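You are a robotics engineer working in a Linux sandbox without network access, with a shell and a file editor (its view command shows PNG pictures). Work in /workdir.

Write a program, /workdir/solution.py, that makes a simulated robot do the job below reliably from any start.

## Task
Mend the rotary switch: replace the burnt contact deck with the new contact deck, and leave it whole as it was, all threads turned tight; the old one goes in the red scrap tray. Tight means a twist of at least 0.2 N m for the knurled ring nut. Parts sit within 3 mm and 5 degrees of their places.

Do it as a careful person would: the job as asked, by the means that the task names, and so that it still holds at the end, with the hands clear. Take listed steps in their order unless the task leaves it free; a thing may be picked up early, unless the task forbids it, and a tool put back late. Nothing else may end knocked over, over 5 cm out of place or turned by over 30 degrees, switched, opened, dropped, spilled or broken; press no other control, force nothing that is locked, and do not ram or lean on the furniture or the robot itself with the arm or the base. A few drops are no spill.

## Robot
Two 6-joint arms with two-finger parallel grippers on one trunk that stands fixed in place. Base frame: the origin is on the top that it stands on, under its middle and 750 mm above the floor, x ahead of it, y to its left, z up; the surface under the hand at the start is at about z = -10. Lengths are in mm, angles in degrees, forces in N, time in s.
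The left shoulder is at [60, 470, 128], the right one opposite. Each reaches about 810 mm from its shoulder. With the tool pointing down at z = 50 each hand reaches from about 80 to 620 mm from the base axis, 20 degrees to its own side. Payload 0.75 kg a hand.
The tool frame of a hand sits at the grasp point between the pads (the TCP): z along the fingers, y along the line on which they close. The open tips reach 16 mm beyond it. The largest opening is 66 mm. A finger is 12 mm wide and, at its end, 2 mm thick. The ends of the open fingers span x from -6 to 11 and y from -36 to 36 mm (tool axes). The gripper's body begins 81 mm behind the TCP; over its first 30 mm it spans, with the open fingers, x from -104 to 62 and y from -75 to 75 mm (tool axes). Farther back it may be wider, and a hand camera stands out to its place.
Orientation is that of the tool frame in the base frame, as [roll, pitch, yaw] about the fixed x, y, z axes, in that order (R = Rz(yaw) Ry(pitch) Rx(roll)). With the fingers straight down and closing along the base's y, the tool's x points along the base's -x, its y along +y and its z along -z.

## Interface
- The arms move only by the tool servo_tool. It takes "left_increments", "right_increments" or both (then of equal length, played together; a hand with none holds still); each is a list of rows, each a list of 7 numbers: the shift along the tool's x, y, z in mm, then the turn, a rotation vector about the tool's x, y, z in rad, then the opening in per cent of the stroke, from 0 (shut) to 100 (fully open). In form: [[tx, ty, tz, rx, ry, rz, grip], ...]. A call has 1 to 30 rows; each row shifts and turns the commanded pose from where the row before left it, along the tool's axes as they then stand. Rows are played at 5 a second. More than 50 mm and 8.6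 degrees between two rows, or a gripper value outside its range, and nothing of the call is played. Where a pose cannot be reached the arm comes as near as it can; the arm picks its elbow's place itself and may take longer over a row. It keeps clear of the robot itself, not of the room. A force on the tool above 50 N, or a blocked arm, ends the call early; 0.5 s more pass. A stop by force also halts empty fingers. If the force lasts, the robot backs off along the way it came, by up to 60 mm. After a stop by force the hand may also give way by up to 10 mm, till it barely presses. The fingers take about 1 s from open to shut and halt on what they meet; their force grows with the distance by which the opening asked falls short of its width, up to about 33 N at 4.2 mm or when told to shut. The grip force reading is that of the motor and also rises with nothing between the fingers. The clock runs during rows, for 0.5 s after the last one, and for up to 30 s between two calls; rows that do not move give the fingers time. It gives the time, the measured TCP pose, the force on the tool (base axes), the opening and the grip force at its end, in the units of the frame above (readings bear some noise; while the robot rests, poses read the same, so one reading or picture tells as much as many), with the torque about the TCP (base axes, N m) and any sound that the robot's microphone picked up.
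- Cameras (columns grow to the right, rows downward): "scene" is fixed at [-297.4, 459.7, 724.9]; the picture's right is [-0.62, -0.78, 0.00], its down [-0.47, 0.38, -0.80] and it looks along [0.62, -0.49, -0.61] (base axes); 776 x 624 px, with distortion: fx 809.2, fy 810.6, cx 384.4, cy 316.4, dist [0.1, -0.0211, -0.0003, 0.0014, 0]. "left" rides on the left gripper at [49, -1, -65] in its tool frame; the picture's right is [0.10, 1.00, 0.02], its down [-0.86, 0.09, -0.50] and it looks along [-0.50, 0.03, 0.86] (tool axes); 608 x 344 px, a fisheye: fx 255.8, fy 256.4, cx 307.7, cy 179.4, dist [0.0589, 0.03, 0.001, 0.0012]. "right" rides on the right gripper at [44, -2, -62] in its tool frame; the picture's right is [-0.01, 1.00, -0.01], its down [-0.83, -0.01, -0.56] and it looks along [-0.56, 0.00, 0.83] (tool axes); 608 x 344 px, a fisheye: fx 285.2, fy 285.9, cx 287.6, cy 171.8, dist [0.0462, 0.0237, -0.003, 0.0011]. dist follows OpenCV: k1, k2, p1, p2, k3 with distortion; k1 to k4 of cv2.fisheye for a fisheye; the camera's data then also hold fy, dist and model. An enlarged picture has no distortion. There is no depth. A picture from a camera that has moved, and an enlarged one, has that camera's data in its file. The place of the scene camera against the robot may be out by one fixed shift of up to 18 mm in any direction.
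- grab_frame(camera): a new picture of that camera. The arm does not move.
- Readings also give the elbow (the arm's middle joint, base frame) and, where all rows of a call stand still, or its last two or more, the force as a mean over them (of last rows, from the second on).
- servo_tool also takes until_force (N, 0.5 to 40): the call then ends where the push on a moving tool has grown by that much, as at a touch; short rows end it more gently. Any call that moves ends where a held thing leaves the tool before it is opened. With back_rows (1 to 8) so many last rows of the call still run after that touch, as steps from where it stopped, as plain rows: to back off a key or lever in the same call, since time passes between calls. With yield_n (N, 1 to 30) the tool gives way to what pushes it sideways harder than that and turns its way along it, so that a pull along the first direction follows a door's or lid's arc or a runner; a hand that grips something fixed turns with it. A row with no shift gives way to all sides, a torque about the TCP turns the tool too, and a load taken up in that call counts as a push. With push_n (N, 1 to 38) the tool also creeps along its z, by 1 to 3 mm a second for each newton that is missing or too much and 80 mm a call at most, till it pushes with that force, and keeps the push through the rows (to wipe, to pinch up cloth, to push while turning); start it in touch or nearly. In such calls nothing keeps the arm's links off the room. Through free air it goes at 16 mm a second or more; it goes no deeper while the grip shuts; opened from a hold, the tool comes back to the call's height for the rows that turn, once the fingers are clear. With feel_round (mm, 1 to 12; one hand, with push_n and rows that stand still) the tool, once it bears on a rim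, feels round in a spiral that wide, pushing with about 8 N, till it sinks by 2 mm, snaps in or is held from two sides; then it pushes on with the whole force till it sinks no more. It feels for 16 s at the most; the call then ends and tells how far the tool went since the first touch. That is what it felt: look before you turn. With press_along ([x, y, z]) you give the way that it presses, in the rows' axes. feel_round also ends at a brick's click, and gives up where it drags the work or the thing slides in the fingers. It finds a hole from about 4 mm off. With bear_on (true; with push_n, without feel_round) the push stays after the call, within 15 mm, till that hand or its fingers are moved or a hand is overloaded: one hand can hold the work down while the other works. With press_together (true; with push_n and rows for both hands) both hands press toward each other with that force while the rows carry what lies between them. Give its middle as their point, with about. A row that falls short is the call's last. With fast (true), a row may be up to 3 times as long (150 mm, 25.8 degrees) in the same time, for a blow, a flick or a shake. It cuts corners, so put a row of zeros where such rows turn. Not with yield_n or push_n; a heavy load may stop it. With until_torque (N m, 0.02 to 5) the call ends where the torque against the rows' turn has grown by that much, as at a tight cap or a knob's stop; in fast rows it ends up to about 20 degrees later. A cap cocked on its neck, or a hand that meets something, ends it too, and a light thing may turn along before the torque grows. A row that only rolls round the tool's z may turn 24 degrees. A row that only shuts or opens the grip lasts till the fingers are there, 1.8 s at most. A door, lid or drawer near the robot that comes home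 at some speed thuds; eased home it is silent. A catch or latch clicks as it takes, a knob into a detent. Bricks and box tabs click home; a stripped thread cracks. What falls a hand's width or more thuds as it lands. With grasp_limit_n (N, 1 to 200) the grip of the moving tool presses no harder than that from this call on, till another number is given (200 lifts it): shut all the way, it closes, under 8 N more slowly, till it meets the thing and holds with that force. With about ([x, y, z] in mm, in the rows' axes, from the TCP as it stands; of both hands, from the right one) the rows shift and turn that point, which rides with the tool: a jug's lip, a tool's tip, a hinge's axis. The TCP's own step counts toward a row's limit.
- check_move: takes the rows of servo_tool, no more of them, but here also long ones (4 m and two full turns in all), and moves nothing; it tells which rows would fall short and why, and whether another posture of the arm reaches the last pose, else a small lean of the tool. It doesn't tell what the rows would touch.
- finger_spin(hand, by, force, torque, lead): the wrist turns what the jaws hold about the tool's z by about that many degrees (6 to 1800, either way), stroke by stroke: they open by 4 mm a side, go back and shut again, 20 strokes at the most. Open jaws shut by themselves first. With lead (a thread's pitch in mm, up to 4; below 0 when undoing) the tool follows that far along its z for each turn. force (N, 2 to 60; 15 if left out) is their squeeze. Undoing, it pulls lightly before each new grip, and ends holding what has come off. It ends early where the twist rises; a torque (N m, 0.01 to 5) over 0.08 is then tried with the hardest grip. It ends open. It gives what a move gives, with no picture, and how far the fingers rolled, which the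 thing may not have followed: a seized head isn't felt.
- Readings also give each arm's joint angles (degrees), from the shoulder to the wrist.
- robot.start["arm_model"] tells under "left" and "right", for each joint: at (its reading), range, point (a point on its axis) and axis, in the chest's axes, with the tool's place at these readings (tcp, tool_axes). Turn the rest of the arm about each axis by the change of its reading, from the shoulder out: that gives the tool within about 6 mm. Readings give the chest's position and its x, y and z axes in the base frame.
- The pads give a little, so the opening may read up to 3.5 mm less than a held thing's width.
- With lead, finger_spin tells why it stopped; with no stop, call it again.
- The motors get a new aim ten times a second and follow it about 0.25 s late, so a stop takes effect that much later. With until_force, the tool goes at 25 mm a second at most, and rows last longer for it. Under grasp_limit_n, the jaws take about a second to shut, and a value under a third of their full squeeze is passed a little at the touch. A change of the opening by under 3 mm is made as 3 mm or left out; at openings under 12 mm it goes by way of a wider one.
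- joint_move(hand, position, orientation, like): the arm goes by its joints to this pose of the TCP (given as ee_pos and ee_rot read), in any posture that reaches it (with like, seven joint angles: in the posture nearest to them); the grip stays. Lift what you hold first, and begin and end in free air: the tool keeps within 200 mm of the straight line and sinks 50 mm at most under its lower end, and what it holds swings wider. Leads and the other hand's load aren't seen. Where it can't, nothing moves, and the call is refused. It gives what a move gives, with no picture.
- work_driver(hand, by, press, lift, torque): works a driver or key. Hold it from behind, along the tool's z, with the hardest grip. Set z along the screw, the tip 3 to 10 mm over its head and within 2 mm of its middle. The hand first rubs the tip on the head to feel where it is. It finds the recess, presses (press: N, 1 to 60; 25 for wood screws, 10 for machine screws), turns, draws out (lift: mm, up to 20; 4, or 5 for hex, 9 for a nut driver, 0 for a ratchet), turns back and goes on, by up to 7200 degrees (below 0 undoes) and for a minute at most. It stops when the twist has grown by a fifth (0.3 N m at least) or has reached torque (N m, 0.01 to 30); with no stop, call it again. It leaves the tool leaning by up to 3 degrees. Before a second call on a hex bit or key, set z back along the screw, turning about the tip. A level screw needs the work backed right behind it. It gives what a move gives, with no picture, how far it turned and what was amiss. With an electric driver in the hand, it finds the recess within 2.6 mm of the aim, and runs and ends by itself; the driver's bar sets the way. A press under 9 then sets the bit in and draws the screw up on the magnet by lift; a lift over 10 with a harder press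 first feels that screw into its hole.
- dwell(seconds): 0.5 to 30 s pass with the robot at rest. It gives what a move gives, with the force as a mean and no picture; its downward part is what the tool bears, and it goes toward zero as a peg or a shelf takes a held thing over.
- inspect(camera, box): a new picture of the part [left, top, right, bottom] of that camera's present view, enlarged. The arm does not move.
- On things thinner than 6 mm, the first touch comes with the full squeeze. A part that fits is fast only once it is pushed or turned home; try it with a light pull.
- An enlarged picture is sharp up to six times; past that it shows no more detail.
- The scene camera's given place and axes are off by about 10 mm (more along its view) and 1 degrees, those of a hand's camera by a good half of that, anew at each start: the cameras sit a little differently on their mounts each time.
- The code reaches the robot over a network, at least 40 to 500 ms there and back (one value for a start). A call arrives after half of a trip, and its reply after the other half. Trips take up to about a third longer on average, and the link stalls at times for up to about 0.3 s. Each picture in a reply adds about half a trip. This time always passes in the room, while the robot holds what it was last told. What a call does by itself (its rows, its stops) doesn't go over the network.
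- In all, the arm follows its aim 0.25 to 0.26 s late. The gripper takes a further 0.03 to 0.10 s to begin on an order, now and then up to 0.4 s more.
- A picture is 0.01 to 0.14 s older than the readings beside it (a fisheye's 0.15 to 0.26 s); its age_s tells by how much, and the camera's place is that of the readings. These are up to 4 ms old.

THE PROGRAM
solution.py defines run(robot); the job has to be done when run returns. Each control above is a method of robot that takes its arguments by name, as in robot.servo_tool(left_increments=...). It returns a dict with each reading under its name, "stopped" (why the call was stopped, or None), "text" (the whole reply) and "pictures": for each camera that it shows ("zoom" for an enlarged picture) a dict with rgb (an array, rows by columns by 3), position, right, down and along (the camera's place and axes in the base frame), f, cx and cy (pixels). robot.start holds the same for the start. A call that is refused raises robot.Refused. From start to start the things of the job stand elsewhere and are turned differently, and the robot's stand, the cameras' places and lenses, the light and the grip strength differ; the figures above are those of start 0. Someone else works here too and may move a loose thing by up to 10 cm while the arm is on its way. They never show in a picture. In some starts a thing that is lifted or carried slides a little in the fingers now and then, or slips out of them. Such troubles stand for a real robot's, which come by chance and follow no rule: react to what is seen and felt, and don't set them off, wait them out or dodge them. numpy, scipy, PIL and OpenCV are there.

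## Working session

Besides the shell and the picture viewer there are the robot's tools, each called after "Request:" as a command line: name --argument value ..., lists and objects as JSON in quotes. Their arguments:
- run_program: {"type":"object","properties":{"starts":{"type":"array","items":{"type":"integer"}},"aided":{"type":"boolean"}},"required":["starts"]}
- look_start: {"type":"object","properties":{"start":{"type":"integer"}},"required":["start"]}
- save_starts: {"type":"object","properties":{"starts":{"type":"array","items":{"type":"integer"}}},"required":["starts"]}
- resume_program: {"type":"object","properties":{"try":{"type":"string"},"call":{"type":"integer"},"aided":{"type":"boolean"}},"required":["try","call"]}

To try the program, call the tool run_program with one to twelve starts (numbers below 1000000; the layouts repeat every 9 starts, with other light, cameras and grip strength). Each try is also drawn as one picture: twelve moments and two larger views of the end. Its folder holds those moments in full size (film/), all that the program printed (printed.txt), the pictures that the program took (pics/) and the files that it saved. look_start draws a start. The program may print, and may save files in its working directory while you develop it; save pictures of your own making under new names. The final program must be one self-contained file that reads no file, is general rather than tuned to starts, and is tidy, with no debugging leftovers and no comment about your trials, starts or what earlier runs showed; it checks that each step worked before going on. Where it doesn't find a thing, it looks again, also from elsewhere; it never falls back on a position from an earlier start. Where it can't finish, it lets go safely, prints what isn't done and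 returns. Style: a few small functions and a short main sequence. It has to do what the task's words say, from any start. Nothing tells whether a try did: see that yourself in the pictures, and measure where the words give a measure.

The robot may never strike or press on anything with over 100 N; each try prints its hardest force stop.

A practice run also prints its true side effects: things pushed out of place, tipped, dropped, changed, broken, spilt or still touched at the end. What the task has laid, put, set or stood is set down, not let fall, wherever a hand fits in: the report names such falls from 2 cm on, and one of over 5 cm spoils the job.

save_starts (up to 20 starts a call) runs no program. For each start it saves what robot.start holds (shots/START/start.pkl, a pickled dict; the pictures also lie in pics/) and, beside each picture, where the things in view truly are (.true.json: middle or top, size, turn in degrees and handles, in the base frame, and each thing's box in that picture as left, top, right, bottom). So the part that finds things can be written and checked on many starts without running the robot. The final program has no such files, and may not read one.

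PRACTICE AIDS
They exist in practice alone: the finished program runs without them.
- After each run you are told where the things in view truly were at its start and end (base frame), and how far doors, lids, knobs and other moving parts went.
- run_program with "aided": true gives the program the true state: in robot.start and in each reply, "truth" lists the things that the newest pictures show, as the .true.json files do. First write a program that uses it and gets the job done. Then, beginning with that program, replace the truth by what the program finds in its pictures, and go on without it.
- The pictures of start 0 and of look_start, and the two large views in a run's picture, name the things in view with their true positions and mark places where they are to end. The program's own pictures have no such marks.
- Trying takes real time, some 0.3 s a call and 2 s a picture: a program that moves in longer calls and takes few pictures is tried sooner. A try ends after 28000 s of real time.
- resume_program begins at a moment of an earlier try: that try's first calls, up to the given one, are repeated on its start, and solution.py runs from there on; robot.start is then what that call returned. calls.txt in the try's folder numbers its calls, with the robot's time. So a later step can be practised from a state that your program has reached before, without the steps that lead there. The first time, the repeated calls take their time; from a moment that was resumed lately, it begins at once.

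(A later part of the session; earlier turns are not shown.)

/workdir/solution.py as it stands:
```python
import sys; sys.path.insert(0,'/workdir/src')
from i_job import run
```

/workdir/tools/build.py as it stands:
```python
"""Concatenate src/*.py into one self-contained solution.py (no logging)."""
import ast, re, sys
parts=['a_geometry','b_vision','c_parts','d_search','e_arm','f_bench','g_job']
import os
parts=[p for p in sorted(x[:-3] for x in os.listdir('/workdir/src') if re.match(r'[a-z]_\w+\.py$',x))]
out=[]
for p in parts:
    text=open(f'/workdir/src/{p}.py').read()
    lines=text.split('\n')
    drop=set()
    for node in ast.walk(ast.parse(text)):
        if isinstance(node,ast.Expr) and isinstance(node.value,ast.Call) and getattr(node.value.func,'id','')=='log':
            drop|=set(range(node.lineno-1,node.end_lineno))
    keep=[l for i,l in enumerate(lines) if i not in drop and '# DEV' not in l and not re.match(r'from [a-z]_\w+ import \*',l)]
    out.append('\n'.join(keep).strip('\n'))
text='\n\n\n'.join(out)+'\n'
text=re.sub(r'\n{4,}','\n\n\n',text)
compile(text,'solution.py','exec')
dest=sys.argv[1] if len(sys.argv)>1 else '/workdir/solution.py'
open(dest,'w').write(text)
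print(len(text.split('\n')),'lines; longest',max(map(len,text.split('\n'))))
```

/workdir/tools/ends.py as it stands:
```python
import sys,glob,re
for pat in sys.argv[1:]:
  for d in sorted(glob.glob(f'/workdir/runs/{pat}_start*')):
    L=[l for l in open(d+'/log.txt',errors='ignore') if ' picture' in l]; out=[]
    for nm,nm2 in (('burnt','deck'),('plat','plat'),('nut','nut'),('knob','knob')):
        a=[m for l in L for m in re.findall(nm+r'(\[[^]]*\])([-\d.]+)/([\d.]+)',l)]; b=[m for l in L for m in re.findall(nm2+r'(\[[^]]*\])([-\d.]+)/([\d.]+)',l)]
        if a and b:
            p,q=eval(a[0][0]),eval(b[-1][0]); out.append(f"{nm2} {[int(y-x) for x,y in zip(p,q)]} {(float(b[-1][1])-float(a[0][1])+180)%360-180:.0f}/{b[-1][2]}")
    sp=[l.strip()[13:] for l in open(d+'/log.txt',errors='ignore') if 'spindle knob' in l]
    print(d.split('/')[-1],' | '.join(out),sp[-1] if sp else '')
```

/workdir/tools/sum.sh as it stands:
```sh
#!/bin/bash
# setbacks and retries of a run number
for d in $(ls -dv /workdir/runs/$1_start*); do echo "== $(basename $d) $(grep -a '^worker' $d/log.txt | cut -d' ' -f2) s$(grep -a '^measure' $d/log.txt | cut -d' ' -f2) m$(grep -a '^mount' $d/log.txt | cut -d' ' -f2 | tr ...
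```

```bash
cd /workdir; tools/sum.sh 045; python tools/ends.py 045; cd tools; python leaf.py 045
```

```text
== 045_start70 left s1.0 m0.99 0.96   tight 0.48 0.06 0.36 tries 4 snap 15.5
== 045_start71 left s1.0 m0.99 1.0   tight 0.46 0.03 0.36 tries 4 snap 28.4
== 045_start72 left s1.03 m0.95 0.99   tight 0.48 0.07 0.36 tries 4 snap 20.6
== 045_start73 left s0.99 m0.99 1.0   tight 0.49 0.06 0.36 tries 4 snap 26.3
== 045_start74 right s1.01 m1.0 0.98   tight 0.61 0.08 0.36 tries 4 snap 27.0
== 045_start75 left s1.01 m0.99 1.0   tight 0.43 0.03 0.36 tries 4 snap 17.0
#351 put_on new deck | SETBACK the new deck calls for another grasp
== 045_start76 left s1.06 m0.98 1.0   tight 0.46 0.08 0.36 tries 4 snap 18.9
== 045_start77 left s1.03 m0.93 0.99   tight 0.43 0.04 0.32 tries 4 snap 29.3
#225 take_off ring nut | SETBACK stopped in row 6 (left hand): the held thing left the tool; the commanded pose is now the measured one
#225 take_off ring nut | LOST ring nut [ 182.38  151.5   150.98  -89.69 -155.49   -1.29]
#391 put_on new deck | SETBACK the new deck is not where it was
#475 put_on new deck | SETBACK stopped in row 4 (left hand): the held thing left the tool; the commanded pose is now the measured one
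#475 put_on new deck | LOST new deck [ 194.87   56.3    35.59 -109.06 -142.09   -1.11]
== 045_start78 left s0.98 m1.0 1.0   tight 0.46 0.05 0.36 tries 4 snap 23.3
#572 screw_on ring nut | SETBACK the ring nut is not where it was
045_start70 deck [0, 0, 0] 0/0 | plat [0, 0, 0] 0/0 | nut [0, 0, -2] 136/0 | knob [0, 0, 0] 0/0 0.91 [ 0.04 -0.04 -0.14 -0.5  -0.12 -0.17]
045_start71 deck [-1, -1, 0] 0/0 | plat [0, 0, 0] 0/0 | nut [0, 0, -2] 36/0 | knob [0, 0, 0] 1/0 0.87 [-0.1   0.17 -0.37 -0.34 -0.01  0.02]
045_start72 deck [0, 1, 0] 1/0 | plat [0, 1, 0] 2/0 | nut [0, 0, -2] 49/0 | knob [0, 0, 0] 0/0 0.87 [ 0.01 -0.35  0.61 -0.65  0.04  0.01]
045_start73 deck [-1, 0, 0] 0/0 | plat [0, -1, 0] 0/0 | nut [0, 0, -1] -27/0 | knob [0, 0, 0] 0/0 0.88 [-0.12  0.14 -0.11 -0.57 -0.03 -0.31]
045_start74 deck [0, 0, 0] 0/0 | plat [0, 0, 0] 0/0 | nut [0, 0, -1] -157/0 | knob [0, 0, 0] 1/0 0.85 [ 0.08 -0.02  0.86 -0.64  0.    0.41]
045_start75 deck [0, 0, 0] 0/0 | plat [0, 1, 0] 2/0 | nut [0, 0, 0] -12/0 | knob [0, 0, 0] 0/0 0.9 [ 0.07 -0.32  0.79 -0.27 -0.05 -0.2 ]
045_start76 deck [0, 0, 0] -1/0 | plat [0, 0, 0] 0/0 | nut [0, 0, -1] -26/0 | knob [0, 0, 0] -1/0 0.84 [-0.13 -0.25  0.66 -0.06 -0.1  -0.6 ]
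045_start77 deck [0, 0, 0] 0/0 | plat [0, 0, 0] 0/0 | nut [0, 0, -1] 32/0 | knob [0, 0, 0] -1/0 0.92 [-0.27 -0.58  0.36 -0.43 -0.13 -1.01]
045_start78 deck [1, 0, 0] -1/0 | plat [0, 0, 0] -2/0 | nut [0, 0, 0] 139/0 | knob [0, 0, 0] 0/0 0.88 [ 0.11 -0.37  1.39 -0.21 -0.07  0.22]
045_start70
045_start71
045_start72
045_start73
045_start74
045_start75
045_start76
    7 278 l put_down set_aside scale plate [294. 200.   5.] [-16.  62. -45.]
    7 279 l let_go put_down None [294. 200.   5.] [-16.  62. -45.]
    8 468 l close_on pick None [294. 200.   4.] [-21.  62. -45.]
    10 461 l reach close_on None [294. 199.   9.] [-21.  62. -45.]
045_start77
045_start78
    14 308 l reach close_on None [311.  14.  56.] [-112.  -19. -108.]
    14 309 l close_on pick None [311.  14.  56.] [-112.  -19. -108.]
    15 783 l press_home put_on knob [308.  19.  70.] [-112.  -19. -108.]
```

```bash
cd /workdir && cat src/a_geometry.py src/b_vision.py src/c_parts.py src/devtools.py
```

```text
from collections import namedtuple

import cv2
import numpy as np
from scipy.spatial.transform import Rotation

norm = np.linalg.norm


class Trouble(Exception):
    """A step could not be done."""


class Setback(Trouble):
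    """A step went wrong in a way that calls for looking again and another try."""


from devtools import log, keep, trace  # DEV


# ---------------------------------------------------------------- poses

def pose(position=(0, 0, 0), turn=(0, 0, 0)):
    """4x4 pose from a position and a rotation matrix or a rotation vector in degrees."""
    T = np.eye(4)
    T[:3, 3] = position
    T[:3, :3] = turn if np.ndim(turn) == 2 else cv2.Rodrigues(np.radians(turn))[0]
    return T


def shift(x=0.0, y=0.0, z=0.0):
    return pose((x, y, z))


def spin(degrees):
    return pose(turn=(0, 0, degrees))


def inv(T):
    return pose(-T[:3, :3].T @ T[:3, 3], T[:3, :3].T)


def twist(T):
    """Pose as [x, y, z, rx, ry, rz] in mm and degrees."""
    return np.r_[T[:3, 3], Rotation.from_matrix(T[:3, :3]).as_rotvec(degrees=True)]


def untwist(v):
    return pose(v[:3], v[3:])


def apply(T, points):
    return np.asarray(points, float) @ T[:3, :3].T + T[:3, 3]


def yaw_of(T):
    return np.degrees(np.arctan2(T[1, 0], T[0, 0]))


def tilt_of(T):
    return np.degrees(np.arccos(np.clip(T[2, 2], -1, 1)))


def wrap(degrees, period=360):
    return (degrees + period / 2) % period - period / 2
from a_geometry import *


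# ---------------------------------------------------------------- pictures and shape fitting

SHINY = METAL, BORE = (155, 155, 155), (47, 47, 47)


class Picture:
    """A picture with its camera's lens and place, the table's colour in it, and the fingers that cover part of it."""

    def __init__(self, data, place=None, backdrop=None, fingers=()):
        self.soft = cv2.GaussianBlur(np.asarray(data["rgb"], np.float32), (0, 0), 0.8)
        self.size = np.array(self.soft.shape[1::-1])
        self.focal = np.array([data["f"], data.get("fy", data["f"])], float)
        self.centre = np.array([data["cx"], data["cy"]], float)
        self.lens, self.dist = data.get("model"), data.get("dist")
        axes = Rotation.from_matrix(np.transpose([data["right"], data["down"], data["along"]])).as_matrix()
        self.place = pose(data["position"], axes) if place is None else place
        self.backdrop, self.fingers = backdrop, fingers

    def bend(self, r):
        k = self.dist
        if self.lens == "fisheye":
            t = np.arctan(r)
            return t * (1 + k[0] * t ** 2 + k[1] * t ** 4 + k[2] * t ** 6 + k[3] * t ** 8)
        return r if k is None else r * (1 + k[0] * np.minimum(r, 1.2) ** 2 + k[1] * np.minimum(r, 1.2) ** 4)

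    def project(self, points):
        points = apply(inv(self.place), points)
        flat = points[..., :2] / np.maximum(points[..., 2:], 2.0)
        r = norm(flat, axis=-1, keepdims=True) + 1e-9
        return flat * self.bend(r) / r * self.focal + self.centre

    def ray(self, pixel):
        flat = (pixel - self.centre) / self.focal
        r, radii = norm(flat) + 1e-9, np.tan(np.linspace(0, 1.45, 2000))
        way = np.r_[flat * np.interp(r, self.bend(radii), radii) / r, 1]
        return self.place[:3, :3] @ way / norm(way)

    def shows(self, pixels):
        return ((pixels > 4) & (pixels < self.size - 5)).all(axis=-1)

    def index(self, pixels):
        return tuple(np.moveaxis(np.clip(np.round(pixels), 0, self.size - 1).astype(int), -1, 0)[::-1])

    def sample(self, pixels):
        x, y = np.moveaxis(pixels.astype(np.float32), -1, 0)
        return cv2.remap(self.soft, x.copy(), y.copy(), cv2.INTER_LINEAR, borderMode=cv2.BORDER_REPLICATE)


class Shape:
    """Convex solids (lower ring, upper ring, colour), listed from the bottom up."""

    def __init__(self, solids):
        corners, edges, self.faces, colours = [], [], [], []
        for lower, upper, colour in solids:
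            n, first, top = len(upper), len(corners), len(self.faces)
            flat = np.allclose(lower, upper)
            corners += [*upper, *lower]
            self.faces.append(np.arange(first, first + n))
            if not flat:
                self.faces.append(np.arange(first + n, first + 2 * n)[::-1])
            for i in range(n):
                a, b, side = first + i, first + (i + 1) % n, top + 2 + i
                edges.append((a, b, top, top if flat else side, 0))
                if not flat:
                    self.faces.append(np.array([a, a + n, b + n, b]))
                    edges += [(a + n, b + n, top + 1, side, 0), (a, a + n, side, top + 2 + (i - 1) % n, n > 12)]
            colours += [colour] * (len(self.faces) - top)
        self.corners, self.edges = np.array(corners, float), np.array(edges)
        spread = self.corners[[[f[0], f[len(f) // 3], f[2 * len(f) // 3]] for f in self.faces]]
        normals = np.cross(spread[:, 1] - spread[:, 0], spread[:, 2] - spread[:, 0])
        self.normals, self.anchors = normals / (norm(normals, axis=1, keepdims=True) + 1e-12), spread[:, 0]
        self.colours, self.shiny = np.array(colours, float), np.array([colour in SHINY for colour in colours])
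        self.middle = (self.corners.min(axis=0) + self.corners.max(axis=0)) / 2
        self.radius = norm((self.corners - self.middle)[:, :2], axis=1).max()

    def outline(self):
        """Points every few mm along all edges."""
        points = np.concatenate([np.linspace(a, b, int(norm(b - a) / 4) + 2) for a, b in self.corners[self.edges[:, :2]]])
        return points[np.unique(points // 4, axis=0, return_index=True)[1]]

    def grounded(self, T):
        """The pose T, raised or lowered until the shape touches the table."""
        return shift(z=-apply(T, self.corners)[:, 2].min()) @ T

    def aspect(self, picture, T):
        """Which faces are turned to the camera, and which of them mirror the table."""
        towards = apply(inv(T), picture.place[:3, 3]) - self.anchors
        height = (towards * self.normals).sum(axis=1)
        return height > 0, self.shiny & ((2 * height[:, None] * self.normals - towards) @ T[2, :3] < 0)

    def facing(self, picture, T):
        """The faces that show, from the back to the front."""
        turned, mirroring = self.aspect(picture, T)
        order = 1 if apply(inv(T), picture.place[:3, 3])[2] > self.middle[2] else -1
        return np.flatnonzero(turned & ~(mirroring & (np.abs(self.normals[:, 2]) < 0.5)))[::order]

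    def shaded(self, picture, T):
        lit = self.colours * (0.68 + 0.32 * np.abs(self.normals @ T[2, :3]))[:, None]
        return np.where(self.aspect(picture, T)[1][:, None], picture.backdrop * (0.85, 0.85, 0.95), lit)


def draw(picture, scene, zoom=1.0):
    """Paint (shape, pose) pairs in order: a face number per pixel, each face's colour, each shape's first number."""
    numbers = np.zeros(np.round(picture.size[::-1] * zoom).astype(int), np.int32)
    palette, firsts = [picture.backdrop[None]], [1]
    for shape, T in [*scene, *picture.fingers]:
        pixels = (picture.project(apply(T, shape.corners)) + 0.5) * zoom - 0.5
        pixels = np.round(np.clip(pixels, -2e4, 2e4) * 16).astype(np.int32)
        for face in shape.facing(picture, T):
            cv2.fillConvexPoly(numbers, pixels[shape.faces[face]], int(firsts[-1] + face), shift=4)
        palette.append(shape.shaded(picture, T))
        firsts.append(firsts[-1] + len(shape.faces))
    return numbers, np.concatenate(palette).astype(np.float32), firsts


def in_sight(picture, points):
    """Which of these points lie in the picture and well clear of the fingers."""
    pixels = picture.project(points)
    fingers = cv2.dilate((draw(picture, [])[0] > 0).astype(np.uint8), np.ones((25, 25)))
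    return picture.shows(pixels) & (fingers[picture.index(pixels)] == 0)


def edge_points(shape, edges, along):
    return shape.corners[edges[:, 0]] * (1 - along) + shape.corners[edges[:, 1]] * along


def visible_edges(picture, shape, T, below=(), above=(), spacing=4.0):
    """Points on the edges that should show: their edge, place along it, pixel, normal and colour step (NaN: any)."""
    numbers, palette, firsts = draw(picture, [*below, (shape, T), *above])
    first, end = firsts[len(below):len(below) + 2]
    sides = np.isin(shape.edges[:, 2:4], shape.facing(picture, T)).sum(axis=1)
    edges = shape.edges[(sides == 1) | ((sides == 2) & (shape.edges[:, 4] == 0))]
    corners = picture.project(apply(T, shape.corners))
    run = corners[edges[:, 1]] - corners[edges[:, 0]]
    marks = np.floor(np.cumsum(np.minimum(norm(run, axis=1), 600) / spacing)).astype(int)
    counts = np.diff(marks, prepend=0)
    owner = np.repeat(np.arange(len(edges)), counts)
    along = ((np.arange(len(owner)) - (marks - counts)[owner] + 0.5) / counts[owner])[:, None]
    edges, run = edges[owner], run[owner]
    pixels = picture.project(apply(T, edge_points(shape, edges, along)))
    normals = run[:, ::-1] * (1, -1) / (norm(run, axis=1, keepdims=True) + 1e-9)
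    ahead, behind = numbers[picture.index(pixels + 2 * normals)], numbers[picture.index(pixels - 2 * normals)]
    step = np.where(shape.shiny[edges[:, 2:3]], np.nan, palette[ahead] - palette[behind])
    own = ((edges[:, 2:4] + first == ahead[:, None]) | (edges[:, 2:4] + first == behind[:, None])).any(axis=1)
    covered = cv2.dilate((numbers >= end).astype(np.uint8), np.ones((11, 11)))[picture.index(pixels)] > 0
    keep = own & picture.shows(pixels) & ~covered & (ahead != behind) & ~(norm(step, axis=1) < 22)
    return edges[keep], along[keep], pixels[keep], normals[keep], step[keep]


def seek_steps(picture, pixels, normals, steps, reach):
    """How far along each normal the expected colour step lies, and how clearly (0 to 1) it shows."""
    offsets = np.arange(-reach - 2, reach + 3.0)
    line = pixels[:, None] + offsets[:, None] * normals[:, None]
    tangent = (normals[:, ::-1] * (1, -1))[:, None]
    profile = sum(picture.sample(line + k * tangent) for k in (-1.3, 0, 1.3)) / 3
    slope = profile[:, 2:] - profile[:, :-2]
    size = norm(steps, axis=1)
    match = (slope * steps[:, None]).sum(axis=2) / size[:, None]
    match *= np.abs(match) / (norm(slope, axis=2) + 1e-6)
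    match, size = np.where(np.isnan(match), norm(slope, axis=2), match), np.nan_to_num(size, nan=120)
    left, mid, right = match[:, :-2], match[:, 1:-1], match[:, 2:]
    clear = np.clip(mid / (0.2 * size[:, None] + 6), 0, 1.5) * ((mid >= left) & (mid > right) & (mid > 5))
    best = np.argmax(clear * np.exp(-0.7 * (offsets[2:-2] / reach) ** 2), axis=1)
    left, mid, right, clear = (a[np.arange(len(best)), best] for a in (left, mid, right, clear))
    fine = np.clip(0.5 * (left - right) / np.minimum(left - 2 * mid + right, -1e-6), -0.5, 0.5)
    return offsets[2:-2][best] + fine, np.minimum(clear, 1)


def fit(picture, shape, T, doubt, below=(), above=(), reaches=(12, 7, 4, 3)):
    """Refine a shape's pose T (doubt in mm and degrees); gives the share of its edges found, and the pose."""
    start, total, share = T, np.zeros(6), 0.0
    stiffness = np.diag(1 / np.square(doubt))
    for reach in reaches:
        edges, along, pixels, normals, steps = visible_edges(picture, shape, T, below, above)
        if len(edges) < 20:
            return 0.0, T
        offset, clear = seek_steps(picture, pixels, normals, steps, reach)
        points = edge_points(shape, edges, along)

        def misfit(v):
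            return ((picture.project(apply(start @ untwist(v), points)) - pixels) * normals).sum(axis=1) - offset

        slopes = (np.array([misfit(total + 0.01 * axis) for axis in np.eye(6)]) - misfit(total)).T / 0.01
        for width in np.geomspace(reach, max(reach / 5, 0.6), 6):
            error = misfit(total)
            weighted = slopes.T * (0.3 * clear / (1 + (error / width) ** 2) ** 2 / max(width, 1) ** 2)
            total -= np.linalg.solve(weighted @ slopes + stiffness, weighted @ error + stiffness @ total)
        T = start @ untwist(total)
        share = np.mean((np.abs(misfit(total)) < 1.3) & (clear > 0.3))
    return share, T


def tones(colours):
    """Colours on a scale on which shadows count for less than hues."""
    logs = 130 * np.log(colours + 30)
    return logs - 0.7 * logs.mean(axis=-1, keepdims=True)


def slide(picture, shape, T, reach, below=(), absent=False):
    """Slide the drawn shape, or else what it covers, over the picture by up to reach mm; gives the best match and its pose."""
    middle, eye = apply(T, shape.middle), picture.place[:3, 3]
    span = np.ptp(picture.project(apply(T, shape.corners)), axis=0).max()
    zoom = 1 / np.clip(np.round(span / 60), 1, 6)
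    numbers, palette, firsts = draw(picture, [*below, (shape, T)], zoom)
    first, end = firsts[len(below):len(below) + 2]
    mask = cv2.dilate(((numbers >= first) & (numbers < end)).astype(np.uint8), np.ones((7, 7))) & (numbers < end)
    x, y, w, h = cv2.boundingRect(mask)
    if mask.sum() < 60:
        return -1.0, T
    if absent:
        numbers, palette, _ = draw(picture, below, zoom)
    pad = int(reach / norm(middle - eye) * picture.focal[0] * zoom * 1.2) + 1
    small = tones(cv2.resize(picture.soft, numbers.shape[::-1], interpolation=cv2.INTER_AREA)) - tones(palette[0])
    area = np.pad(small, ((pad, pad), (pad, pad), (0, 0)))[y:y + h + 2 * pad, x:x + w + 2 * pad]
    mask = mask[y:y + h, x:x + w].astype(np.float32)
    pattern = tones(cv2.GaussianBlur(palette[numbers[y:y + h, x:x + w]], (0, 0), 0.8))
    pattern = (pattern - pattern[mask > 0].mean(axis=0)) * mask[..., None]

    def sums(image, kernel):
        return cv2.matchTemplate(np.ascontiguousarray(image), kernel, cv2.TM_CCORR)

    spread = sums((area ** 2).sum(axis=2), mask) - sum(sums(area[..., c], mask) ** 2 for c in range(3)) / mask.sum()
    match = sums(area, pattern) / np.sqrt((np.maximum(spread, 0) + 100 * mask.sum()) * (norm(pattern) ** 2 + 25 * mask.sum()))
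    _, peak, _, where = cv2.minMaxLoc(match)
    ray = picture.ray(picture.project(middle) + (np.array(where) - pad) / zoom)
    return peak, pose(eye + ray * (middle - eye)[2] / min(ray[2], -0.1) - middle) @ T


def ranked(tries):
    """(score, pose) pairs, the highest score first."""
    return sorted(tries, key=lambda pair: -pair[0])


def best(tries):
    return ranked([*tries, (-np.inf, pose())])[0]
from b_vision import *


# ---------------------------------------------------------------- the parts, in mm for a 54 mm scale plate
# A part's origin is under its middle; y runs the way the knob points, and the guide pins stand at -y.

GREY, BLACK, BEIGE, YELLOW, LABEL = (150, 152, 160), (25, 25, 27), (200, 195, 160), (225, 190, 30), (235, 220, 100)
RED, WHITE, COPPER, SLATE = (190, 45, 45), (225, 225, 225), (215, 135, 85), (85, 80, 70)
BROWN, SOOT, OCHRE = (112, 90, 70), (48, 46, 46), (130, 100, 20)
PINS = ((-15.87, -15.87), (15.87, -15.87))
SLAB_RESTS = ((90, 0, 0), (-90, 0, 0), (0, 90, 0), (0, -90, 0), (180, 0, 0))
KNOB_RESTS = ((-44, 0, 0), (48, 0, 0), (0, 106, 0), (0, -106, 0), (180, 0, 0))
NUT_RESTS = ((90, 0, 0), (180, 0, 0))


def rect(x0, x1, y0, y1):
    x0, x1 = sorted((x0, x1))
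    return np.array([(x0, y0), (x1, y0), (x1, y1), (x0, y1)], float)


def block(x, y):
    return rect(-x, x, -y, y)


def disc(radius, middle=(0, 0), n=32):
    angles = np.arange(n) * 2 * np.pi / n
    return np.c_[np.cos(angles), np.sin(angles)] * radius * (1 + (np.pi / n) ** 2 / 3) + middle


def mirrored(*half):
    return np.r_[half, np.array(half)[::-1] * (-1, 1)]


def prism(outline, z0, z1, colour, top=None):
    level = np.ones(len(outline))
    return np.c_[outline, z0 * level], np.c_[outline if top is None else top, z1 * level], colour


def paint(outline, z, colour):
    return prism(outline, z, z, colour)


def underside(outline, colour):
    return paint(outline[::-1], 0, colour)


def holes(colour):
    """The holes for the spindle and the guide pins, seen from below."""
    return [underside(disc(6.22), colour), *(underside(disc(2.45, pin, 16), colour) for pin in PINS)]


def terminals():
    return [prism(rect(k * 22.3, k * 25, y, y + 5), 5, 10, SLATE) for y in (-11, 6) for k in (-1, 1)]


def body_solids():
    return [prism(block(60.67, 46.69), 0, 5.91, GREY), paint(rect(-32.72, 32.72, -43.95, -26.84), 7.62, LABEL),
            prism(block(37.31, 23.36), 8.2, 9.82, BLACK), prism(block(22.3, 22.3), 9.82, 19.04, BLACK),
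            prism(block(22.28, 22.28), 19.04, 48.63, BEIGE)]


def burnt_solids():
    return [*holes(BLACK), *terminals(), prism(block(22.28, 22.28), 0, 14.8, SLATE), paint(block(22.28, 22.28), 14.8, BROWN),
            paint(rect(-20.5, 20.5, -11.6, 15.2), 15, SOOT), paint(disc(6.22), 15, (10, 10, 10)),
            *(paint(disc(2.45, pin, 16), 14.8, BLACK) for pin in PINS)]


def deck_solids():
    solids = [*holes(SLATE), *terminals(), prism(block(22.28, 22.28), 0, 14.4, BEIGE),
              paint(mirrored((19.03, -11.6), (20.53, -10.1), (20.53, 13.7), (19.03, 15.2)), 15, SLATE),
              paint(disc(9.43), 15, WHITE), paint(disc(6.22), 15, SLATE)]
    for k in (-1, 1):
        solids += [paint(rect(k * 9.81, k * 20.55, y, y + 5), 15, COPPER) for y in (-9.39, 7.15)]
        solids.append(paint(rect(k * 10.18, k * 13.46, -8.57, 11.24), 15, WHITE))
    return solids + [paint(disc(2.45, pin, 16), 14.4, SLATE) for pin in PINS]


def plate_solids():
    return [*holes(OCHRE), prism(block(27, 27), 0, 7.89, YELLOW), paint(disc(6.22), 7.89, OCHRE),
            *(paint(disc(2.41, pin, 16), 7.89, OCHRE) for pin in PINS)]


def nut_solids():
    return [underside(disc(6.1), BORE), prism(disc(8.55), 0, 2.4, METAL), prism(disc(13.45), 2.4, 10.6, METAL),
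            paint(disc(6.6), 10.6, BORE)]


def knob_solids():
    return [underside(disc(3, n=16), BLACK), prism(disc(10.14), 0, 12.5, RED),
            prism(mirrored((3.6, -21.3), (6.22, -18.64), (6.22, 13.29), (1.67, 22.97)), 12.5, 25.96, RED),
            paint(rect(-1.11, 1.11, -2.97, 21.68), 26.65, WHITE)]


def tray_solids():
    return [prism(block(63, 48), 0, 23, RED)]


def post_solids():
    return [prism(disc(radius, n=8), 0, top, GREY) for radius, top in ((52, 75), (29, 120), (19, 300))]


def finger_shape(width, z0=-45.0, z1=16.0):
    """Both fingers between two depths, in the tool's frame."""
    tip = np.array([(-2.6, -0.08), (7.6, -0.08), (7.6, 1.28), (-2.6, 1.28)])
    flare = (np.array([(-17.5, 4.13), (20, 4.13), (15.5, 20.1), (-17.5, 20.1)]) - tip) / 41
    near, far = (tip + flare * (16 - z) + (0, width / 2) for z in (z0, z1))
    return Shape([prism((near * (1, k))[::k], z0, z1, (30, 30, 32), (far * (1, k))[::k]) for k in (1, -1)])


def placed(solids, T):
    return [(apply(T, lower), apply(T, upper), colour) for lower, upper, colour in solids]
import pickle, numpy as np
np.set_printoptions(precision=2,suppress=True,linewidth=250)
STATE=dict(n=0,t=0,bench=None)
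import os
OUT=open('log.txt','a',buffering=1) if os.path.exists('solution.py') and os.getcwd()!='/workdir' else None
def log(*w): print(*[round(float(x),2) if isinstance(x,(float,np.floating)) else x for x in w],file=OUT)
def keep(arm,data):
    b=STATE['bench']; meta={k:v for k,v in data.items() if k!='rgb'}
    d=dict(meta=meta,tool=arm.tool,mount=arm.mount,reading=arm.reading,width=arm.width,backdrop=arm.view.backdrop,side=arm.side,load=arm.load and arm.load.name,grip=getattr(arm,'grip',None))
    if b is not None: d.update(S=b.switch,s=b.scale,stack=[p.name for p in b.stack],places={p.name:p.place for p in b.things})
    pickle.dump(d,open(f"{STATE['n']:04d}.pkl",'wb'))
DROP=dict(p=0,left=0,rng=None,parts=None)
MOVE=dict(p=0,rng=None)
def misplace(bench,part):
    if part in bench.stack or not MOVE['p'] or MOVE['rng'].random()>MOVE['p']: return
    a,r=MOVE['rng'].uniform(0,6.283),MOVE['rng'].uniform(40,100); P=part.place.copy(); P[:2,3]+=(r*np.cos(a),r*np.sin(a))
    if np.linalg.norm((P-bench.switch)[:2,3])<110 or np.linalg.norm(P[:2,3])<140 or bench.beyond[tuple(np.round((P[:2,3]-(-60,-520))/4).astype(int))]>-60: return
    part.place=P; log('DEV misplace',part.name,r)
def sabotage(k):
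    b=STATE['bench']
    if not DROP['left'] or b is None: return
    side='right' if 'right_increments' in k else 'left'; arm=b.arms[side=='right']; rows=k[side+'_increments']
    if arm.load is None or arm.load in b.stack or arm.opening>0 or (DROP['parts'] and arm.load.name not in DROP['parts']): return
    way=sum(np.linalg.norm(r[:3]) for r in rows)
    if way>15 and DROP['rng'].random()<DROP['p']:
        i=DROP['rng'].integers(len(rows)); DROP['left']-=1; log('DEV drop',arm.load.name,i,len(rows))
        for r in rows[i:]: r[6]=min(100,(arm.span+9)/0.66)
        if len(rows)<30: rows.append([0,0,0,0,0,0,rows[-1][6]])
class Log:
    def __init__(s,r): s.r=r; s.start=r.start; s.Refused=r.Refused
    def __getattr__(s,name):
        if name.startswith('__'): raise AttributeError(name)
        def call(**k):
            if name=='servo_tool': sabotage(k)
            r=getattr(s.r,name)(**k); STATE['n']+=1; n=STATE['n']
            if name=='servo_tool':
                a='right' if 'right_increments' in k else 'left'
                extra=[l for l in r['text'].split('\n') if not l.startswith(('left_','right_','left joints','right joints','chest','time')) and 'so far' not in l[:40]]
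                log(f"      #{n} {a[0]} t{r['time']} n{len(k[a+'_increments'])}",r[a+'_ee_pos'],r[a+'_ee_rot'],'F',r[a+'_force'],'M',r[a+'_wrist_torque'],'w',r[a+'_grip_width'],*extra)
            elif name in('inspect','grab_frame'):
                log(f'      #{n} picture',*[f"{t['name'].split()[-1][:4] if 'burnt' not in t['name'] else 'burnt'}{t['centre']}{t['yaw']}/{t.get('tilt')}" for t in r.get('truth',[]) if isinstance(t,dict) and 'centre' in t and 'leaf' not in t['name']])
            return r
        return call
import sys
def trace(arm,poses,stopped):
    f=sys._getframe(2)
    with open('trace.bin','ab') as o: pickle.dump(dict(n=STATE['n'],side=arm.side,poses=np.array(poses),reading=arm.reading,joints=arm.joints,force=arm.force,stopped=stopped,load=arm.load and arm.load.name,by=f.f_code.co_name,by2=f.f_back.f_code.co_name,by3=f.f_back.f_back.f_code.co_name,width=arm.width),o)

def save(bench):
    robots=[a.robot for a in bench.arms]
    for a in bench.arms: a.robot=None; a.view.soft=a.view.soft[:1,:1]
    pickle.dump(bench,open(f"state_{STATE['n']}.bin",'wb'))
    for a,r in zip(bench.arms,robots): a.robot=r
def restore(robot,run,n):
    bench=pickle.load(open(f'/workdir/runs/{run}/state_{n}.bin','rb')); robot=Log(robot); STATE.update(n=n,bench=bench)
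    for a in bench.arms: a.robot=robot; a.sound=getattr(a,"sound","")
    import f_bench
    class R: start=pickle.load(open('/workdir/shots/0/start.pkl','rb'))
    fresh=f_bench.Bench(R); fresh.resize(bench.scale/fresh.scale)
    for old,new in zip([bench.body,*bench.things],[fresh.body,*fresh.things]):
        old.__dict__.update({k:v for k,v in new.__dict__.items() if k not in('place','lost_at')})
    bench.map_table(bench.bare)
    return bench
```

```bash
cd /workdir && python tools/build.py && head -30 solution.py && awk 'length>130' solution.py && grep -n "log(\|devtools\|DEV\|trace(\|keep(" solution.py | grep -v "np.log"
```

```text
1510 lines; longest 132
from collections import namedtuple

import cv2
import numpy as np
from scipy.spatial.transform import Rotation

norm = np.linalg.norm


class Trouble(Exception):
    """A step could not be done."""


class Setback(Trouble):
    """A step went wrong in a way that calls for looking again and another try."""


# ---------------------------------------------------------------- poses

def pose(position=(0, 0, 0), turn=(0, 0, 0)):
    """4x4 pose from a position and a rotation matrix or a rotation vector in degrees."""
    T = np.eye(4)
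    T[:3, 3] = position
    T[:3, :3] = turn if np.ndim(turn) == 2 else cv2.Rodrigues(np.radians(turn))[0]
    return T


def shift(x=0.0, y=0.0, z=0.0):
    return pose((x, y, z))

        excess = (norm(self.in_reach(lifted) - lifted), 250 - norm(way[:2]), roll - 165, bend - 116, 0.9 * tilt_of(T @ DOWN) - bend)
```

Request:
run_program --starts '[79,80,81,82,83,84,85,86,87,88,89,90]'

```text
start 79: the program ran to its end; ended at 1130 s after 686 calls; force stops 0; side effects: none; picture: runs/046_start79/film.png
truly, at the start (base frame, mm): new contact deck middle [119.0, -58.0, 4.0], turned -100.0 degrees; scale plate middle [326.0, 17.0, 65.0], turned -100.0 degrees; knurled ring nut middle [326.0, 17.0, 76.0], turned 168.0 degrees; pointer knob middle [327.0, 17.0, 94.0], turned -100.0 degrees; burnt contact deck middle [326.0, 17.0, 53.0], turned -100.0 degrees; red scrap tray top [364.0, -237.0, 0.0], turned -105.0 degrees; red scrap tray middle [364.0, -237.0, 8.0], turned -105.0 degrees; switch leaflet middle [506.0, 65.0, 134.0], turned -98.0 degrees
truly, at the end (base frame, mm): new contact deck middle [326.0, 17.0, 53.0], turned -100.0 degrees; scale plate middle [326.0, 17.0, 65.0], turned -100.0 degrees; knurled ring nut middle [326.0, 17.0, 74.0], turned -95.0 degrees; pointer knob middle [327.0, 17.0, 94.0], turned -99.0 degrees; burnt contact deck middle [364.0, -241.0, 8.0], turned 165.0 degrees; red scrap tray top [364.0, -237.0, 0.0], turned -105.0 degrees; red scrap tray middle [364.0, -237.0, 8.0], turned -105.0 degrees; switch leaflet middle [506.0, 65.0, 134.0], turned -98.0 degrees

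start 80: the program ran to its end; ended at 1232 s after 673 calls; force stops 0; side effects: none; picture: runs/046_start80/film.png
truly, at the start (base frame, mm): new contact deck middle [248.0, -45.0, 1.0], turned -114.0 degrees; scale plate middle [292.0, 84.0, 61.0], turned -87.0 degrees; knurled ring nut middle [292.0, 84.0, 72.0], turned -58.0 degrees; pointer knob middle [293.0, 84.0, 90.0], turned -87.0 degrees; burnt contact deck middle [292.0, 84.0, 49.0], turned -87.0 degrees; red scrap tray top [411.0, -163.0, -3.0], turned -88.0 degrees; switch leaflet middle [485.0, 187.0, 122.0], turned -78.0 degrees; red scrap tray middle [411.0, -163.0, 5.0], turned -88.0 degrees
truly, at the end (base frame, mm): new contact deck middle [292.0, 84.0, 49.0], turned -87.0 degrees; scale plate middle [292.0, 84.0, 61.0], turned -85.0 degrees; knurled ring nut middle [292.0, 84.0, 70.0], turned -7.0 degrees; pointer knob middle [293.0, 84.0, 90.0], turned -87.0 degrees; burnt contact deck middle [412.0, -160.0, 5.0], turned -177.0 degrees; red scrap tray top [411.0, -163.0, -3.0], turned -88.0 degrees; switch leaflet middle [485.0, 187.0, 122.0], turned -78.0 degrees; red scrap tray middle [411.0, -163.0, 5.0], turned -88.0 degrees

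start 81: the program ran to its end; ended at 971 s after 694 calls; force stops 0; side effects: none; picture: runs/046_start81/film.png
truly, at the start (base frame, mm): new contact deck middle [193.0, -26.0, -2.0], turned -24.0 degrees; scale plate middle [300.0, 106.0, 60.0], turned -82.0 degrees; knurled ring nut middle [300.0, 106.0, 71.0], turned -3.0 degrees; pointer knob middle [301.0, 106.0, 90.0], turned -82.0 degrees; burnt contact deck middle [300.0, 106.0, 48.0], turned -82.0 degrees; red scrap tray top [287.0, -186.0, -6.0], turned -86.0 degrees; switch leaflet middle [494.0, 223.0, 114.0], turned -85.0 degrees; red scrap tray middle [287.0, -186.0, 1.0], turned -86.0 degrees
truly, at the end (base frame, mm): new contact deck middle [300.0, 106.0, 48.0], turned -82.0 degrees; scale plate middle [300.0, 107.0, 60.0], turned -82.0 degrees; knurled ring nut middle [300.0, 106.0, 69.0], turned 41.0 degrees; pointer knob middle [301.0, 106.0, 90.0], turned -82.0 degrees; burnt contact deck middle [286.0, -187.0, 2.0], turned -177.0 degrees; red scrap tray top [287.0, -186.0, -6.0], turned -86.0 degrees; red scrap tray middle [287.0, -186.0, 1.0], turned -86.0 degrees; switch leaflet middle [494.0, 223.0, 114.0], turned -85.0 degrees

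start 82: the program ran to its end; ended at 900 s after 675 calls; force stops 0; side effects: none; picture: runs/046_start82/film.png
truly, at the start (base frame, mm): new contact deck middle [185.0, -53.0, 2.0], turned -48.0 degrees; scale plate middle [296.0, 90.0, 61.0], turned -84.0 degrees; knurled ring nut middle [296.0, 90.0, 72.0], turned -5.0 degrees; pointer knob middle [297.0, 90.0, 90.0], turned -84.0 degrees; burnt contact deck middle [296.0, 90.0, 50.0], turned -84.0 degrees; red scrap tray top [277.0, -198.0, -2.0], turned -100.0 degrees; switch leaflet middle [552.0, 61.0, 122.0], turned -89.0 degrees; red scrap tray middle [277.0, -198.0, 6.0], turned -100.0 degrees
truly, at the end (base frame, mm): new contact deck middle [296.0, 90.0, 50.0], turned -84.0 degrees; scale plate middle [296.0, 89.0, 61.0], turned -85.0 degrees; knurled ring nut middle [296.0, 90.0, 71.0], turned -39.0 degrees; pointer knob middle [297.0, 90.0, 90.0], turned -84.0 degrees; burnt contact deck middle [275.0, -196.0, 5.0], turned 170.0 degrees; red scrap tray top [277.0, -198.0, -2.0], turned -100.0 degrees; red scrap tray middle [277.0, -198.0, 6.0], turned -100.0 degrees; switch leaflet middle [552.0, 61.0, 122.0], turned -89.0 degrees

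start 83: the program ran to its end; ended at 852 s after 670 calls; force stops 0; side effects: none; picture: runs/046_start83/film.png
truly, at the start (base frame, mm): new contact deck middle [242.0, -172.0, -1.0], turned -74.0 degrees; scale plate middle [307.0, -19.0, 60.0], turned -104.0 degrees; knurled ring nut middle [307.0, -19.0, 70.0], turned -162.0 degrees; pointer knob middle [308.0, -19.0, 89.0], turned -104.0 degrees; burnt contact deck middle [307.0, -19.0, 48.0], turned -104.0 degrees; red scrap tray top [246.0, -361.0, -5.0], turned -79.0 degrees; red scrap tray middle [246.0, -361.0, 2.0], turned -79.0 degrees; switch leaflet middle [533.0, 47.0, 132.0], turned -95.0 degrees
truly, at the end (base frame, mm): new contact deck middle [308.0, -19.0, 48.0], turned -104.0 degrees; scale plate middle [308.0, -19.0, 60.0], turned -104.0 degrees; knurled ring nut middle [307.0, -19.0, 69.0], turned 57.0 degrees; pointer knob middle [308.0, -19.0, 89.0], turned -104.0 degrees; burnt contact deck middle [244.0, -359.0, 3.0], turned -169.0 degrees; red scrap tray top [246.0, -361.0, -5.0], turned -79.0 degrees; red scrap tray middle [246.0, -361.0, 2.0], turned -79.0 degrees; switch leaflet middle [533.0, 47.0, 132.0], turned -95.0 degrees

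start 84: the program ran to its end; ended at 986 s after 782 calls; force stops 0; side effects: none; picture: runs/046_start84/film.png
truly, at the start (base frame, mm): new contact deck middle [114.0, -14.0, 5.0], turned -70.0 degrees; scale plate middle [305.0, 25.0, 65.0], turned -102.0 degrees; knurled ring nut middle [305.0, 25.0, 75.0], turned 155.0 degrees; pointer knob middle [306.0, 25.0, 94.0], turned -102.0 degrees; burnt contact deck middle [305.0, 25.0, 54.0], turned -102.0 degrees; red scrap tray top [335.0, -136.0, 2.0], turned -99.0 degrees; red scrap tray middle [335.0, -136.0, 10.0], turned -99.0 degrees; switch leaflet middle [592.0, 64.0, 121.0], turned -100.0 degrees
truly, at the end (base frame, mm): new contact deck middle [305.0, 25.0, 54.0], turned -103.0 degrees; scale plate middle [305.0, 26.0, 65.0], turned -100.0 degrees; knurled ring nut middle [305.0, 25.0, 75.0], turned 146.0 degrees; pointer knob middle [306.0, 25.0, 94.0], turned -102.0 degrees; burnt contact deck middle [335.0, -145.0, 9.0], turned 171.0 degrees; red scrap tray top [334.0, -139.0, 2.0], turned -99.0 degrees; red scrap tray middle [334.0, -139.0, 10.0], turned -99.0 degrees; switch leaflet middle [592.0, 64.0, 121.0], turned -100.0 degrees

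start 85: the program ran to its end; ended at 946 s after 750 calls; force stops 0; side effects: none; picture: runs/046_start85/film.png
truly, at the start (base frame, mm): new contact deck middle [176.0, -25.0, 2.0], turned -53.0 degrees; scale plate middle [240.0, 93.0, 66.0], turned -76.0 degrees; knurled ring nut middle [240.0, 93.0, 77.0], turned 163.0 degrees; pointer knob middle [240.0, 94.0, 97.0], turned -76.0 degrees; burnt contact deck middle [240.0, 93.0, 54.0], turned -76.0 degrees; red scrap tray top [369.0, -160.0, -2.0], turned -91.0 degrees; switch leaflet middle [440.0, 226.0, 132.0], turned -71.0 degrees; red scrap tray middle [369.0, -160.0, 5.0], turned -91.0 degrees
truly, at the end (base frame, mm): new contact deck middle [240.0, 93.0, 54.0], turned -76.0 degrees; scale plate middle [240.0, 93.0, 66.0], turned -76.0 degrees; knurled ring nut middle [240.0, 93.0, 76.0], turned -178.0 degrees; pointer knob middle [240.0, 94.0, 97.0], turned -76.0 degrees; burnt contact deck middle [365.0, -171.0, 6.0], turned 177.0 degrees; red scrap tray top [369.0, -160.0, -2.0], turned -91.0 degrees; switch leaflet middle [440.0, 226.0, 132.0], turned -71.0 degrees; red scrap tray middle [369.0, -160.0, 5.0], turned -91.0 degrees

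start 86: the program ran to its end; ended at 1198 s after 795 calls; force stops 0; side effects: none; picture: runs/046_start86/film.png
truly, at the start (base frame, mm): new contact deck middle [133.0, -4.0, 2.0], turned -87.0 degrees; scale plate middle [298.0, 71.0, 64.0], turned -86.0 degrees; knurled ring nut middle [298.0, 71.0, 75.0], turned -127.0 degrees; pointer knob middle [298.0, 71.0, 94.0], turned -86.0 degrees; burnt contact deck middle [298.0, 71.0, 52.0], turned -86.0 degrees; red scrap tray top [392.0, -260.0, -2.0], turned -68.0 degrees; switch leaflet middle [498.0, 184.0, 132.0], turned -69.0 degrees; red scrap tray middle [392.0, -260.0, 5.0], turned -68.0 degrees
truly, at the end (base frame, mm): new contact deck middle [298.0, 70.0, 52.0], turned -86.0 degrees; scale plate middle [298.0, 71.0, 64.0], turned -86.0 degrees; knurled ring nut middle [298.0, 71.0, 74.0], turned -50.0 degrees; pointer knob middle [298.0, 71.0, 94.0], turned -86.0 degrees; burnt contact deck middle [385.0, -260.0, 6.0], turned -159.0 degrees; red scrap tray top [392.0, -260.0, -2.0], turned -68.0 degrees; red scrap tray middle [392.0, -260.0, 5.0], turned -68.0 degrees; switch leaflet middle [498.0, 184.0, 132.0], turned -69.0 degrees

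start 87: the program ran to its end; ended at 973 s after 730 calls; force stops 0; side effects: none; picture: runs/046_start87/film.png
truly, at the start (base frame, mm): new contact deck middle [200.0, -138.0, 4.0], turned -80.0 degrees; scale plate middle [310.0, 11.0, 64.0], turned -101.0 degrees; knurled ring nut middle [310.0, 11.0, 73.0], turned 38.0 degrees; pointer knob middle [311.0, 11.0, 93.0], turned -101.0 degrees; burnt contact deck middle [310.0, 11.0, 52.0], turned -101.0 degrees; red scrap tray top [435.0, -273.0, 0.0], turned -128.0 degrees; switch leaflet middle [477.0, 76.0, 134.0], turned -100.0 degrees; red scrap tray middle [435.0, -273.0, 8.0], turned -128.0 degrees
truly, at the end (base frame, mm): new contact deck middle [310.0, 11.0, 52.0], turned -101.0 degrees; scale plate middle [310.0, 11.0, 63.0], turned -102.0 degrees; knurled ring nut middle [310.0, 11.0, 73.0], turned 163.0 degrees; pointer knob middle [311.0, 11.0, 93.0], turned -101.0 degrees; burnt contact deck middle [435.0, -276.0, 8.0], turned 142.0 degrees; red scrap tray top [435.0, -273.0, 0.0], turned -128.0 degrees; red scrap tray middle [435.0, -273.0, 8.0], turned -128.0 degrees; switch leaflet middle [477.0, 76.0, 134.0], turned -100.0 degrees

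start 88: the program ran to its end; ended at 924 s after 696 calls; force stops 0; side effects: none; picture: runs/046_start88/film.png
truly, at the start (base frame, mm): new contact deck middle [119.0, -58.0, 4.0], turned -100.0 degrees; scale plate middle [326.0, 17.0, 65.0], turned -100.0 degrees; knurled ring nut middle [326.0, 17.0, 76.0], turned 168.0 degrees; pointer knob middle [327.0, 17.0, 94.0], turned -100.0 degrees; burnt contact deck middle [326.0, 17.0, 53.0], turned -100.0 degrees; red scrap tray top [364.0, -237.0, 0.0], turned -105.0 degrees; red scrap tray middle [364.0, -237.0, 8.0], turned -105.0 degrees; switch leaflet middle [506.0, 65.0, 134.0], turned -98.0 degrees
truly, at the end (base frame, mm): new contact deck middle [326.0, 17.0, 53.0], turned -100.0 degrees; scale plate middle [326.0, 17.0, 65.0], turned -100.0 degrees; knurled ring nut middle [326.0, 17.0, 74.0], turned -56.0 degrees; pointer knob middle [327.0, 17.0, 94.0], turned -100.0 degrees; burnt contact deck middle [364.0, -238.0, 8.0], turned 164.0 degrees; red scrap tray top [364.0, -237.0, 0.0], turned -105.0 degrees; red scrap tray middle [364.0, -237.0, 8.0], turned -105.0 degrees; switch leaflet middle [506.0, 65.0, 134.0], turned -98.0 degrees

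start 89: the program ran to its end; ended at 1083 s after 704 calls; force stops 0; side effects: none; picture: runs/046_start89/film.png
truly, at the start (base frame, mm): new contact deck middle [248.0, -45.0, 1.0], turned -114.0 degrees; scale plate middle [292.0, 84.0, 61.0], turned -87.0 degrees; knurled ring nut middle [292.0, 84.0, 72.0], turned -58.0 degrees; pointer knob middle [293.0, 84.0, 90.0], turned -87.0 degrees; burnt contact deck middle [292.0, 84.0, 49.0], turned -87.0 degrees; red scrap tray top [411.0, -163.0, -3.0], turned -88.0 degrees; switch leaflet middle [485.0, 187.0, 122.0], turned -78.0 degrees; red scrap tray middle [411.0, -163.0, 5.0], turned -88.0 degrees
truly, at the end (base frame, mm): new contact deck middle [292.0, 84.0, 49.0], turned -86.0 degrees; scale plate middle [292.0, 84.0, 61.0], turned -86.0 degrees; knurled ring nut middle [292.0, 84.0, 70.0], turned -19.0 degrees; pointer knob middle [293.0, 84.0, 90.0], turned -86.0 degrees; burnt contact deck middle [413.0, -154.0, 5.0], turned -178.0 degrees; red scrap tray top [411.0, -163.0, -3.0], turned -88.0 degrees; switch leaflet middle [485.0, 187.0, 122.0], turned -78.0 degrees; red scrap tray middle [411.0, -163.0, 5.0], turned -88.0 degrees

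start 90: the program ran to its end; ended at 935 s after 714 calls; force stops 0; side effects: none; picture: runs/046_start90/film.png
truly, at the start (base frame, mm): new contact deck middle [193.0, -26.0, -2.0], turned -24.0 degrees; scale plate middle [300.0, 106.0, 60.0], turned -82.0 degrees; knurled ring nut middle [300.0, 106.0, 71.0], turned -3.0 degrees; pointer knob middle [301.0, 106.0, 90.0], turned -82.0 degrees; burnt contact deck middle [300.0, 106.0, 48.0], turned -82.0 degrees; red scrap tray top [287.0, -186.0, -6.0], turned -86.0 degrees; switch leaflet middle [494.0, 223.0, 114.0], turned -85.0 degrees; red scrap tray middle [287.0, -186.0, 1.0], turned -86.0 degrees
truly, at the end (base frame, mm): new contact deck middle [300.0, 105.0, 48.0], turned -83.0 degrees; scale plate middle [300.0, 105.0, 60.0], turned -82.0 degrees; knurled ring nut middle [300.0, 106.0, 69.0], turned 47.0 degrees; pointer knob middle [301.0, 106.0, 90.0], turned -83.0 degrees; burnt contact deck middle [285.0, -191.0, 2.0], turned -176.0 degrees; red scrap tray top [287.0, -191.0, -6.0], turned -87.0 degrees; red scrap tray middle [287.0, -191.0, 1.0], turned -87.0 degrees; switch leaflet middle [494.0, 223.0, 114.0], turned -85.0 degrees
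```

```bash
cd /workdir && cp solution.py old/v8/solution_built.py; for d in runs/046_*; do echo "$d: printed[$(cat $d/printed.txt 2>/dev/null | head -c 200)]"; done; ls runs/046_start86 | head -20; head -c 1500 runs/046_start86/calls.txt
```

```text
runs/046_start79: printed[]
runs/046_start80: printed[]
runs/046_start81: printed[]
runs/046_start82: printed[]
runs/046_start83: printed[]
runs/046_start84: printed[]
runs/046_start85: printed[]
runs/046_start86: printed[]
runs/046_start87: printed[]
runs/046_start88: printed[]
runs/046_start89: printed[]
runs/046_start90: printed[]
calls.txt
film
film.png
pics
printed.txt
solution.py
1 2.4 s servo_tool
2 3.5 s servo_tool
3 4.8 s dwell
4 5.1 s grab_frame
5 6.6 s servo_tool
6 7.9 s dwell
7 8.2 s inspect
8 10.8 s servo_tool
9 12.8 s servo_tool
10 14.0 s servo_tool
11 15.2 s dwell
12 15.5 s grab_frame
13 17.0 s servo_tool
14 18.2 s dwell
15 18.5 s inspect
16 20.3 s servo_tool
17 22.1 s servo_tool
18 23.4 s dwell
19 23.7 s grab_frame
20 28.0 s servo_tool
21 29.3 s dwell
22 29.6 s grab_frame
23 33.6 s servo_tool
24 34.8 s dwell
25 35.1 s grab_frame
26 40.1 s servo_tool
27 41.4 s dwell
28 41.7 s grab_frame
29 46.5 s servo_tool
30 47.8 s dwell
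31 48.0 s grab_frame
32 52.1 s servo_tool
33 53.4 s dwell
34 53.6 s grab_frame
35 57.8 s servo_tool
36 59.0 s dwell
37 59.3 s grab_frame
38 63.6 s servo_tool
39 64.8 s dwell
40 65.1 s grab_frame
41 71.2 s servo_tool
42 72.6 s servo_tool
43 73.8 s dwell
44 74.1 s inspect
45 76.2 s servo_tool
46 77.5 s dwell
47 77.8 s inspect
48 79.9 s servo_tool
49 81.2 s dwell
50 81.5 s inspect
51 83.2 s servo_tool
52 84.5 s dwell
53 84.8 s inspect
54 86.9 s servo_tool
55 88.2 s dwell
56 88.5 s inspect
57 90.2 s servo_tool
58 91.5 s dwell
59 91.8 s inspect
60 93.3 s dwell
61 93.5 s inspect
62 95.5 s servo_tool
63 98.0 s servo_tool
64 99.2 s servo_tool
65 102.6 s servo_tool
66 103.8 s servo_tool
67 105.0 s dwell
68 105.3 s inspect
69 107.1 s servo_tool
70 110.2 s servo_tool
71 111.3 s servo_tool
72 114.3 s servo_tool
73 115.5 s dwell
74 115.8 s grab_frame
75 117.9 s servo_tool
76 119.2 s dwell
77 119.5 s grab_frame
78 121.7 s servo_tool
79 1
```

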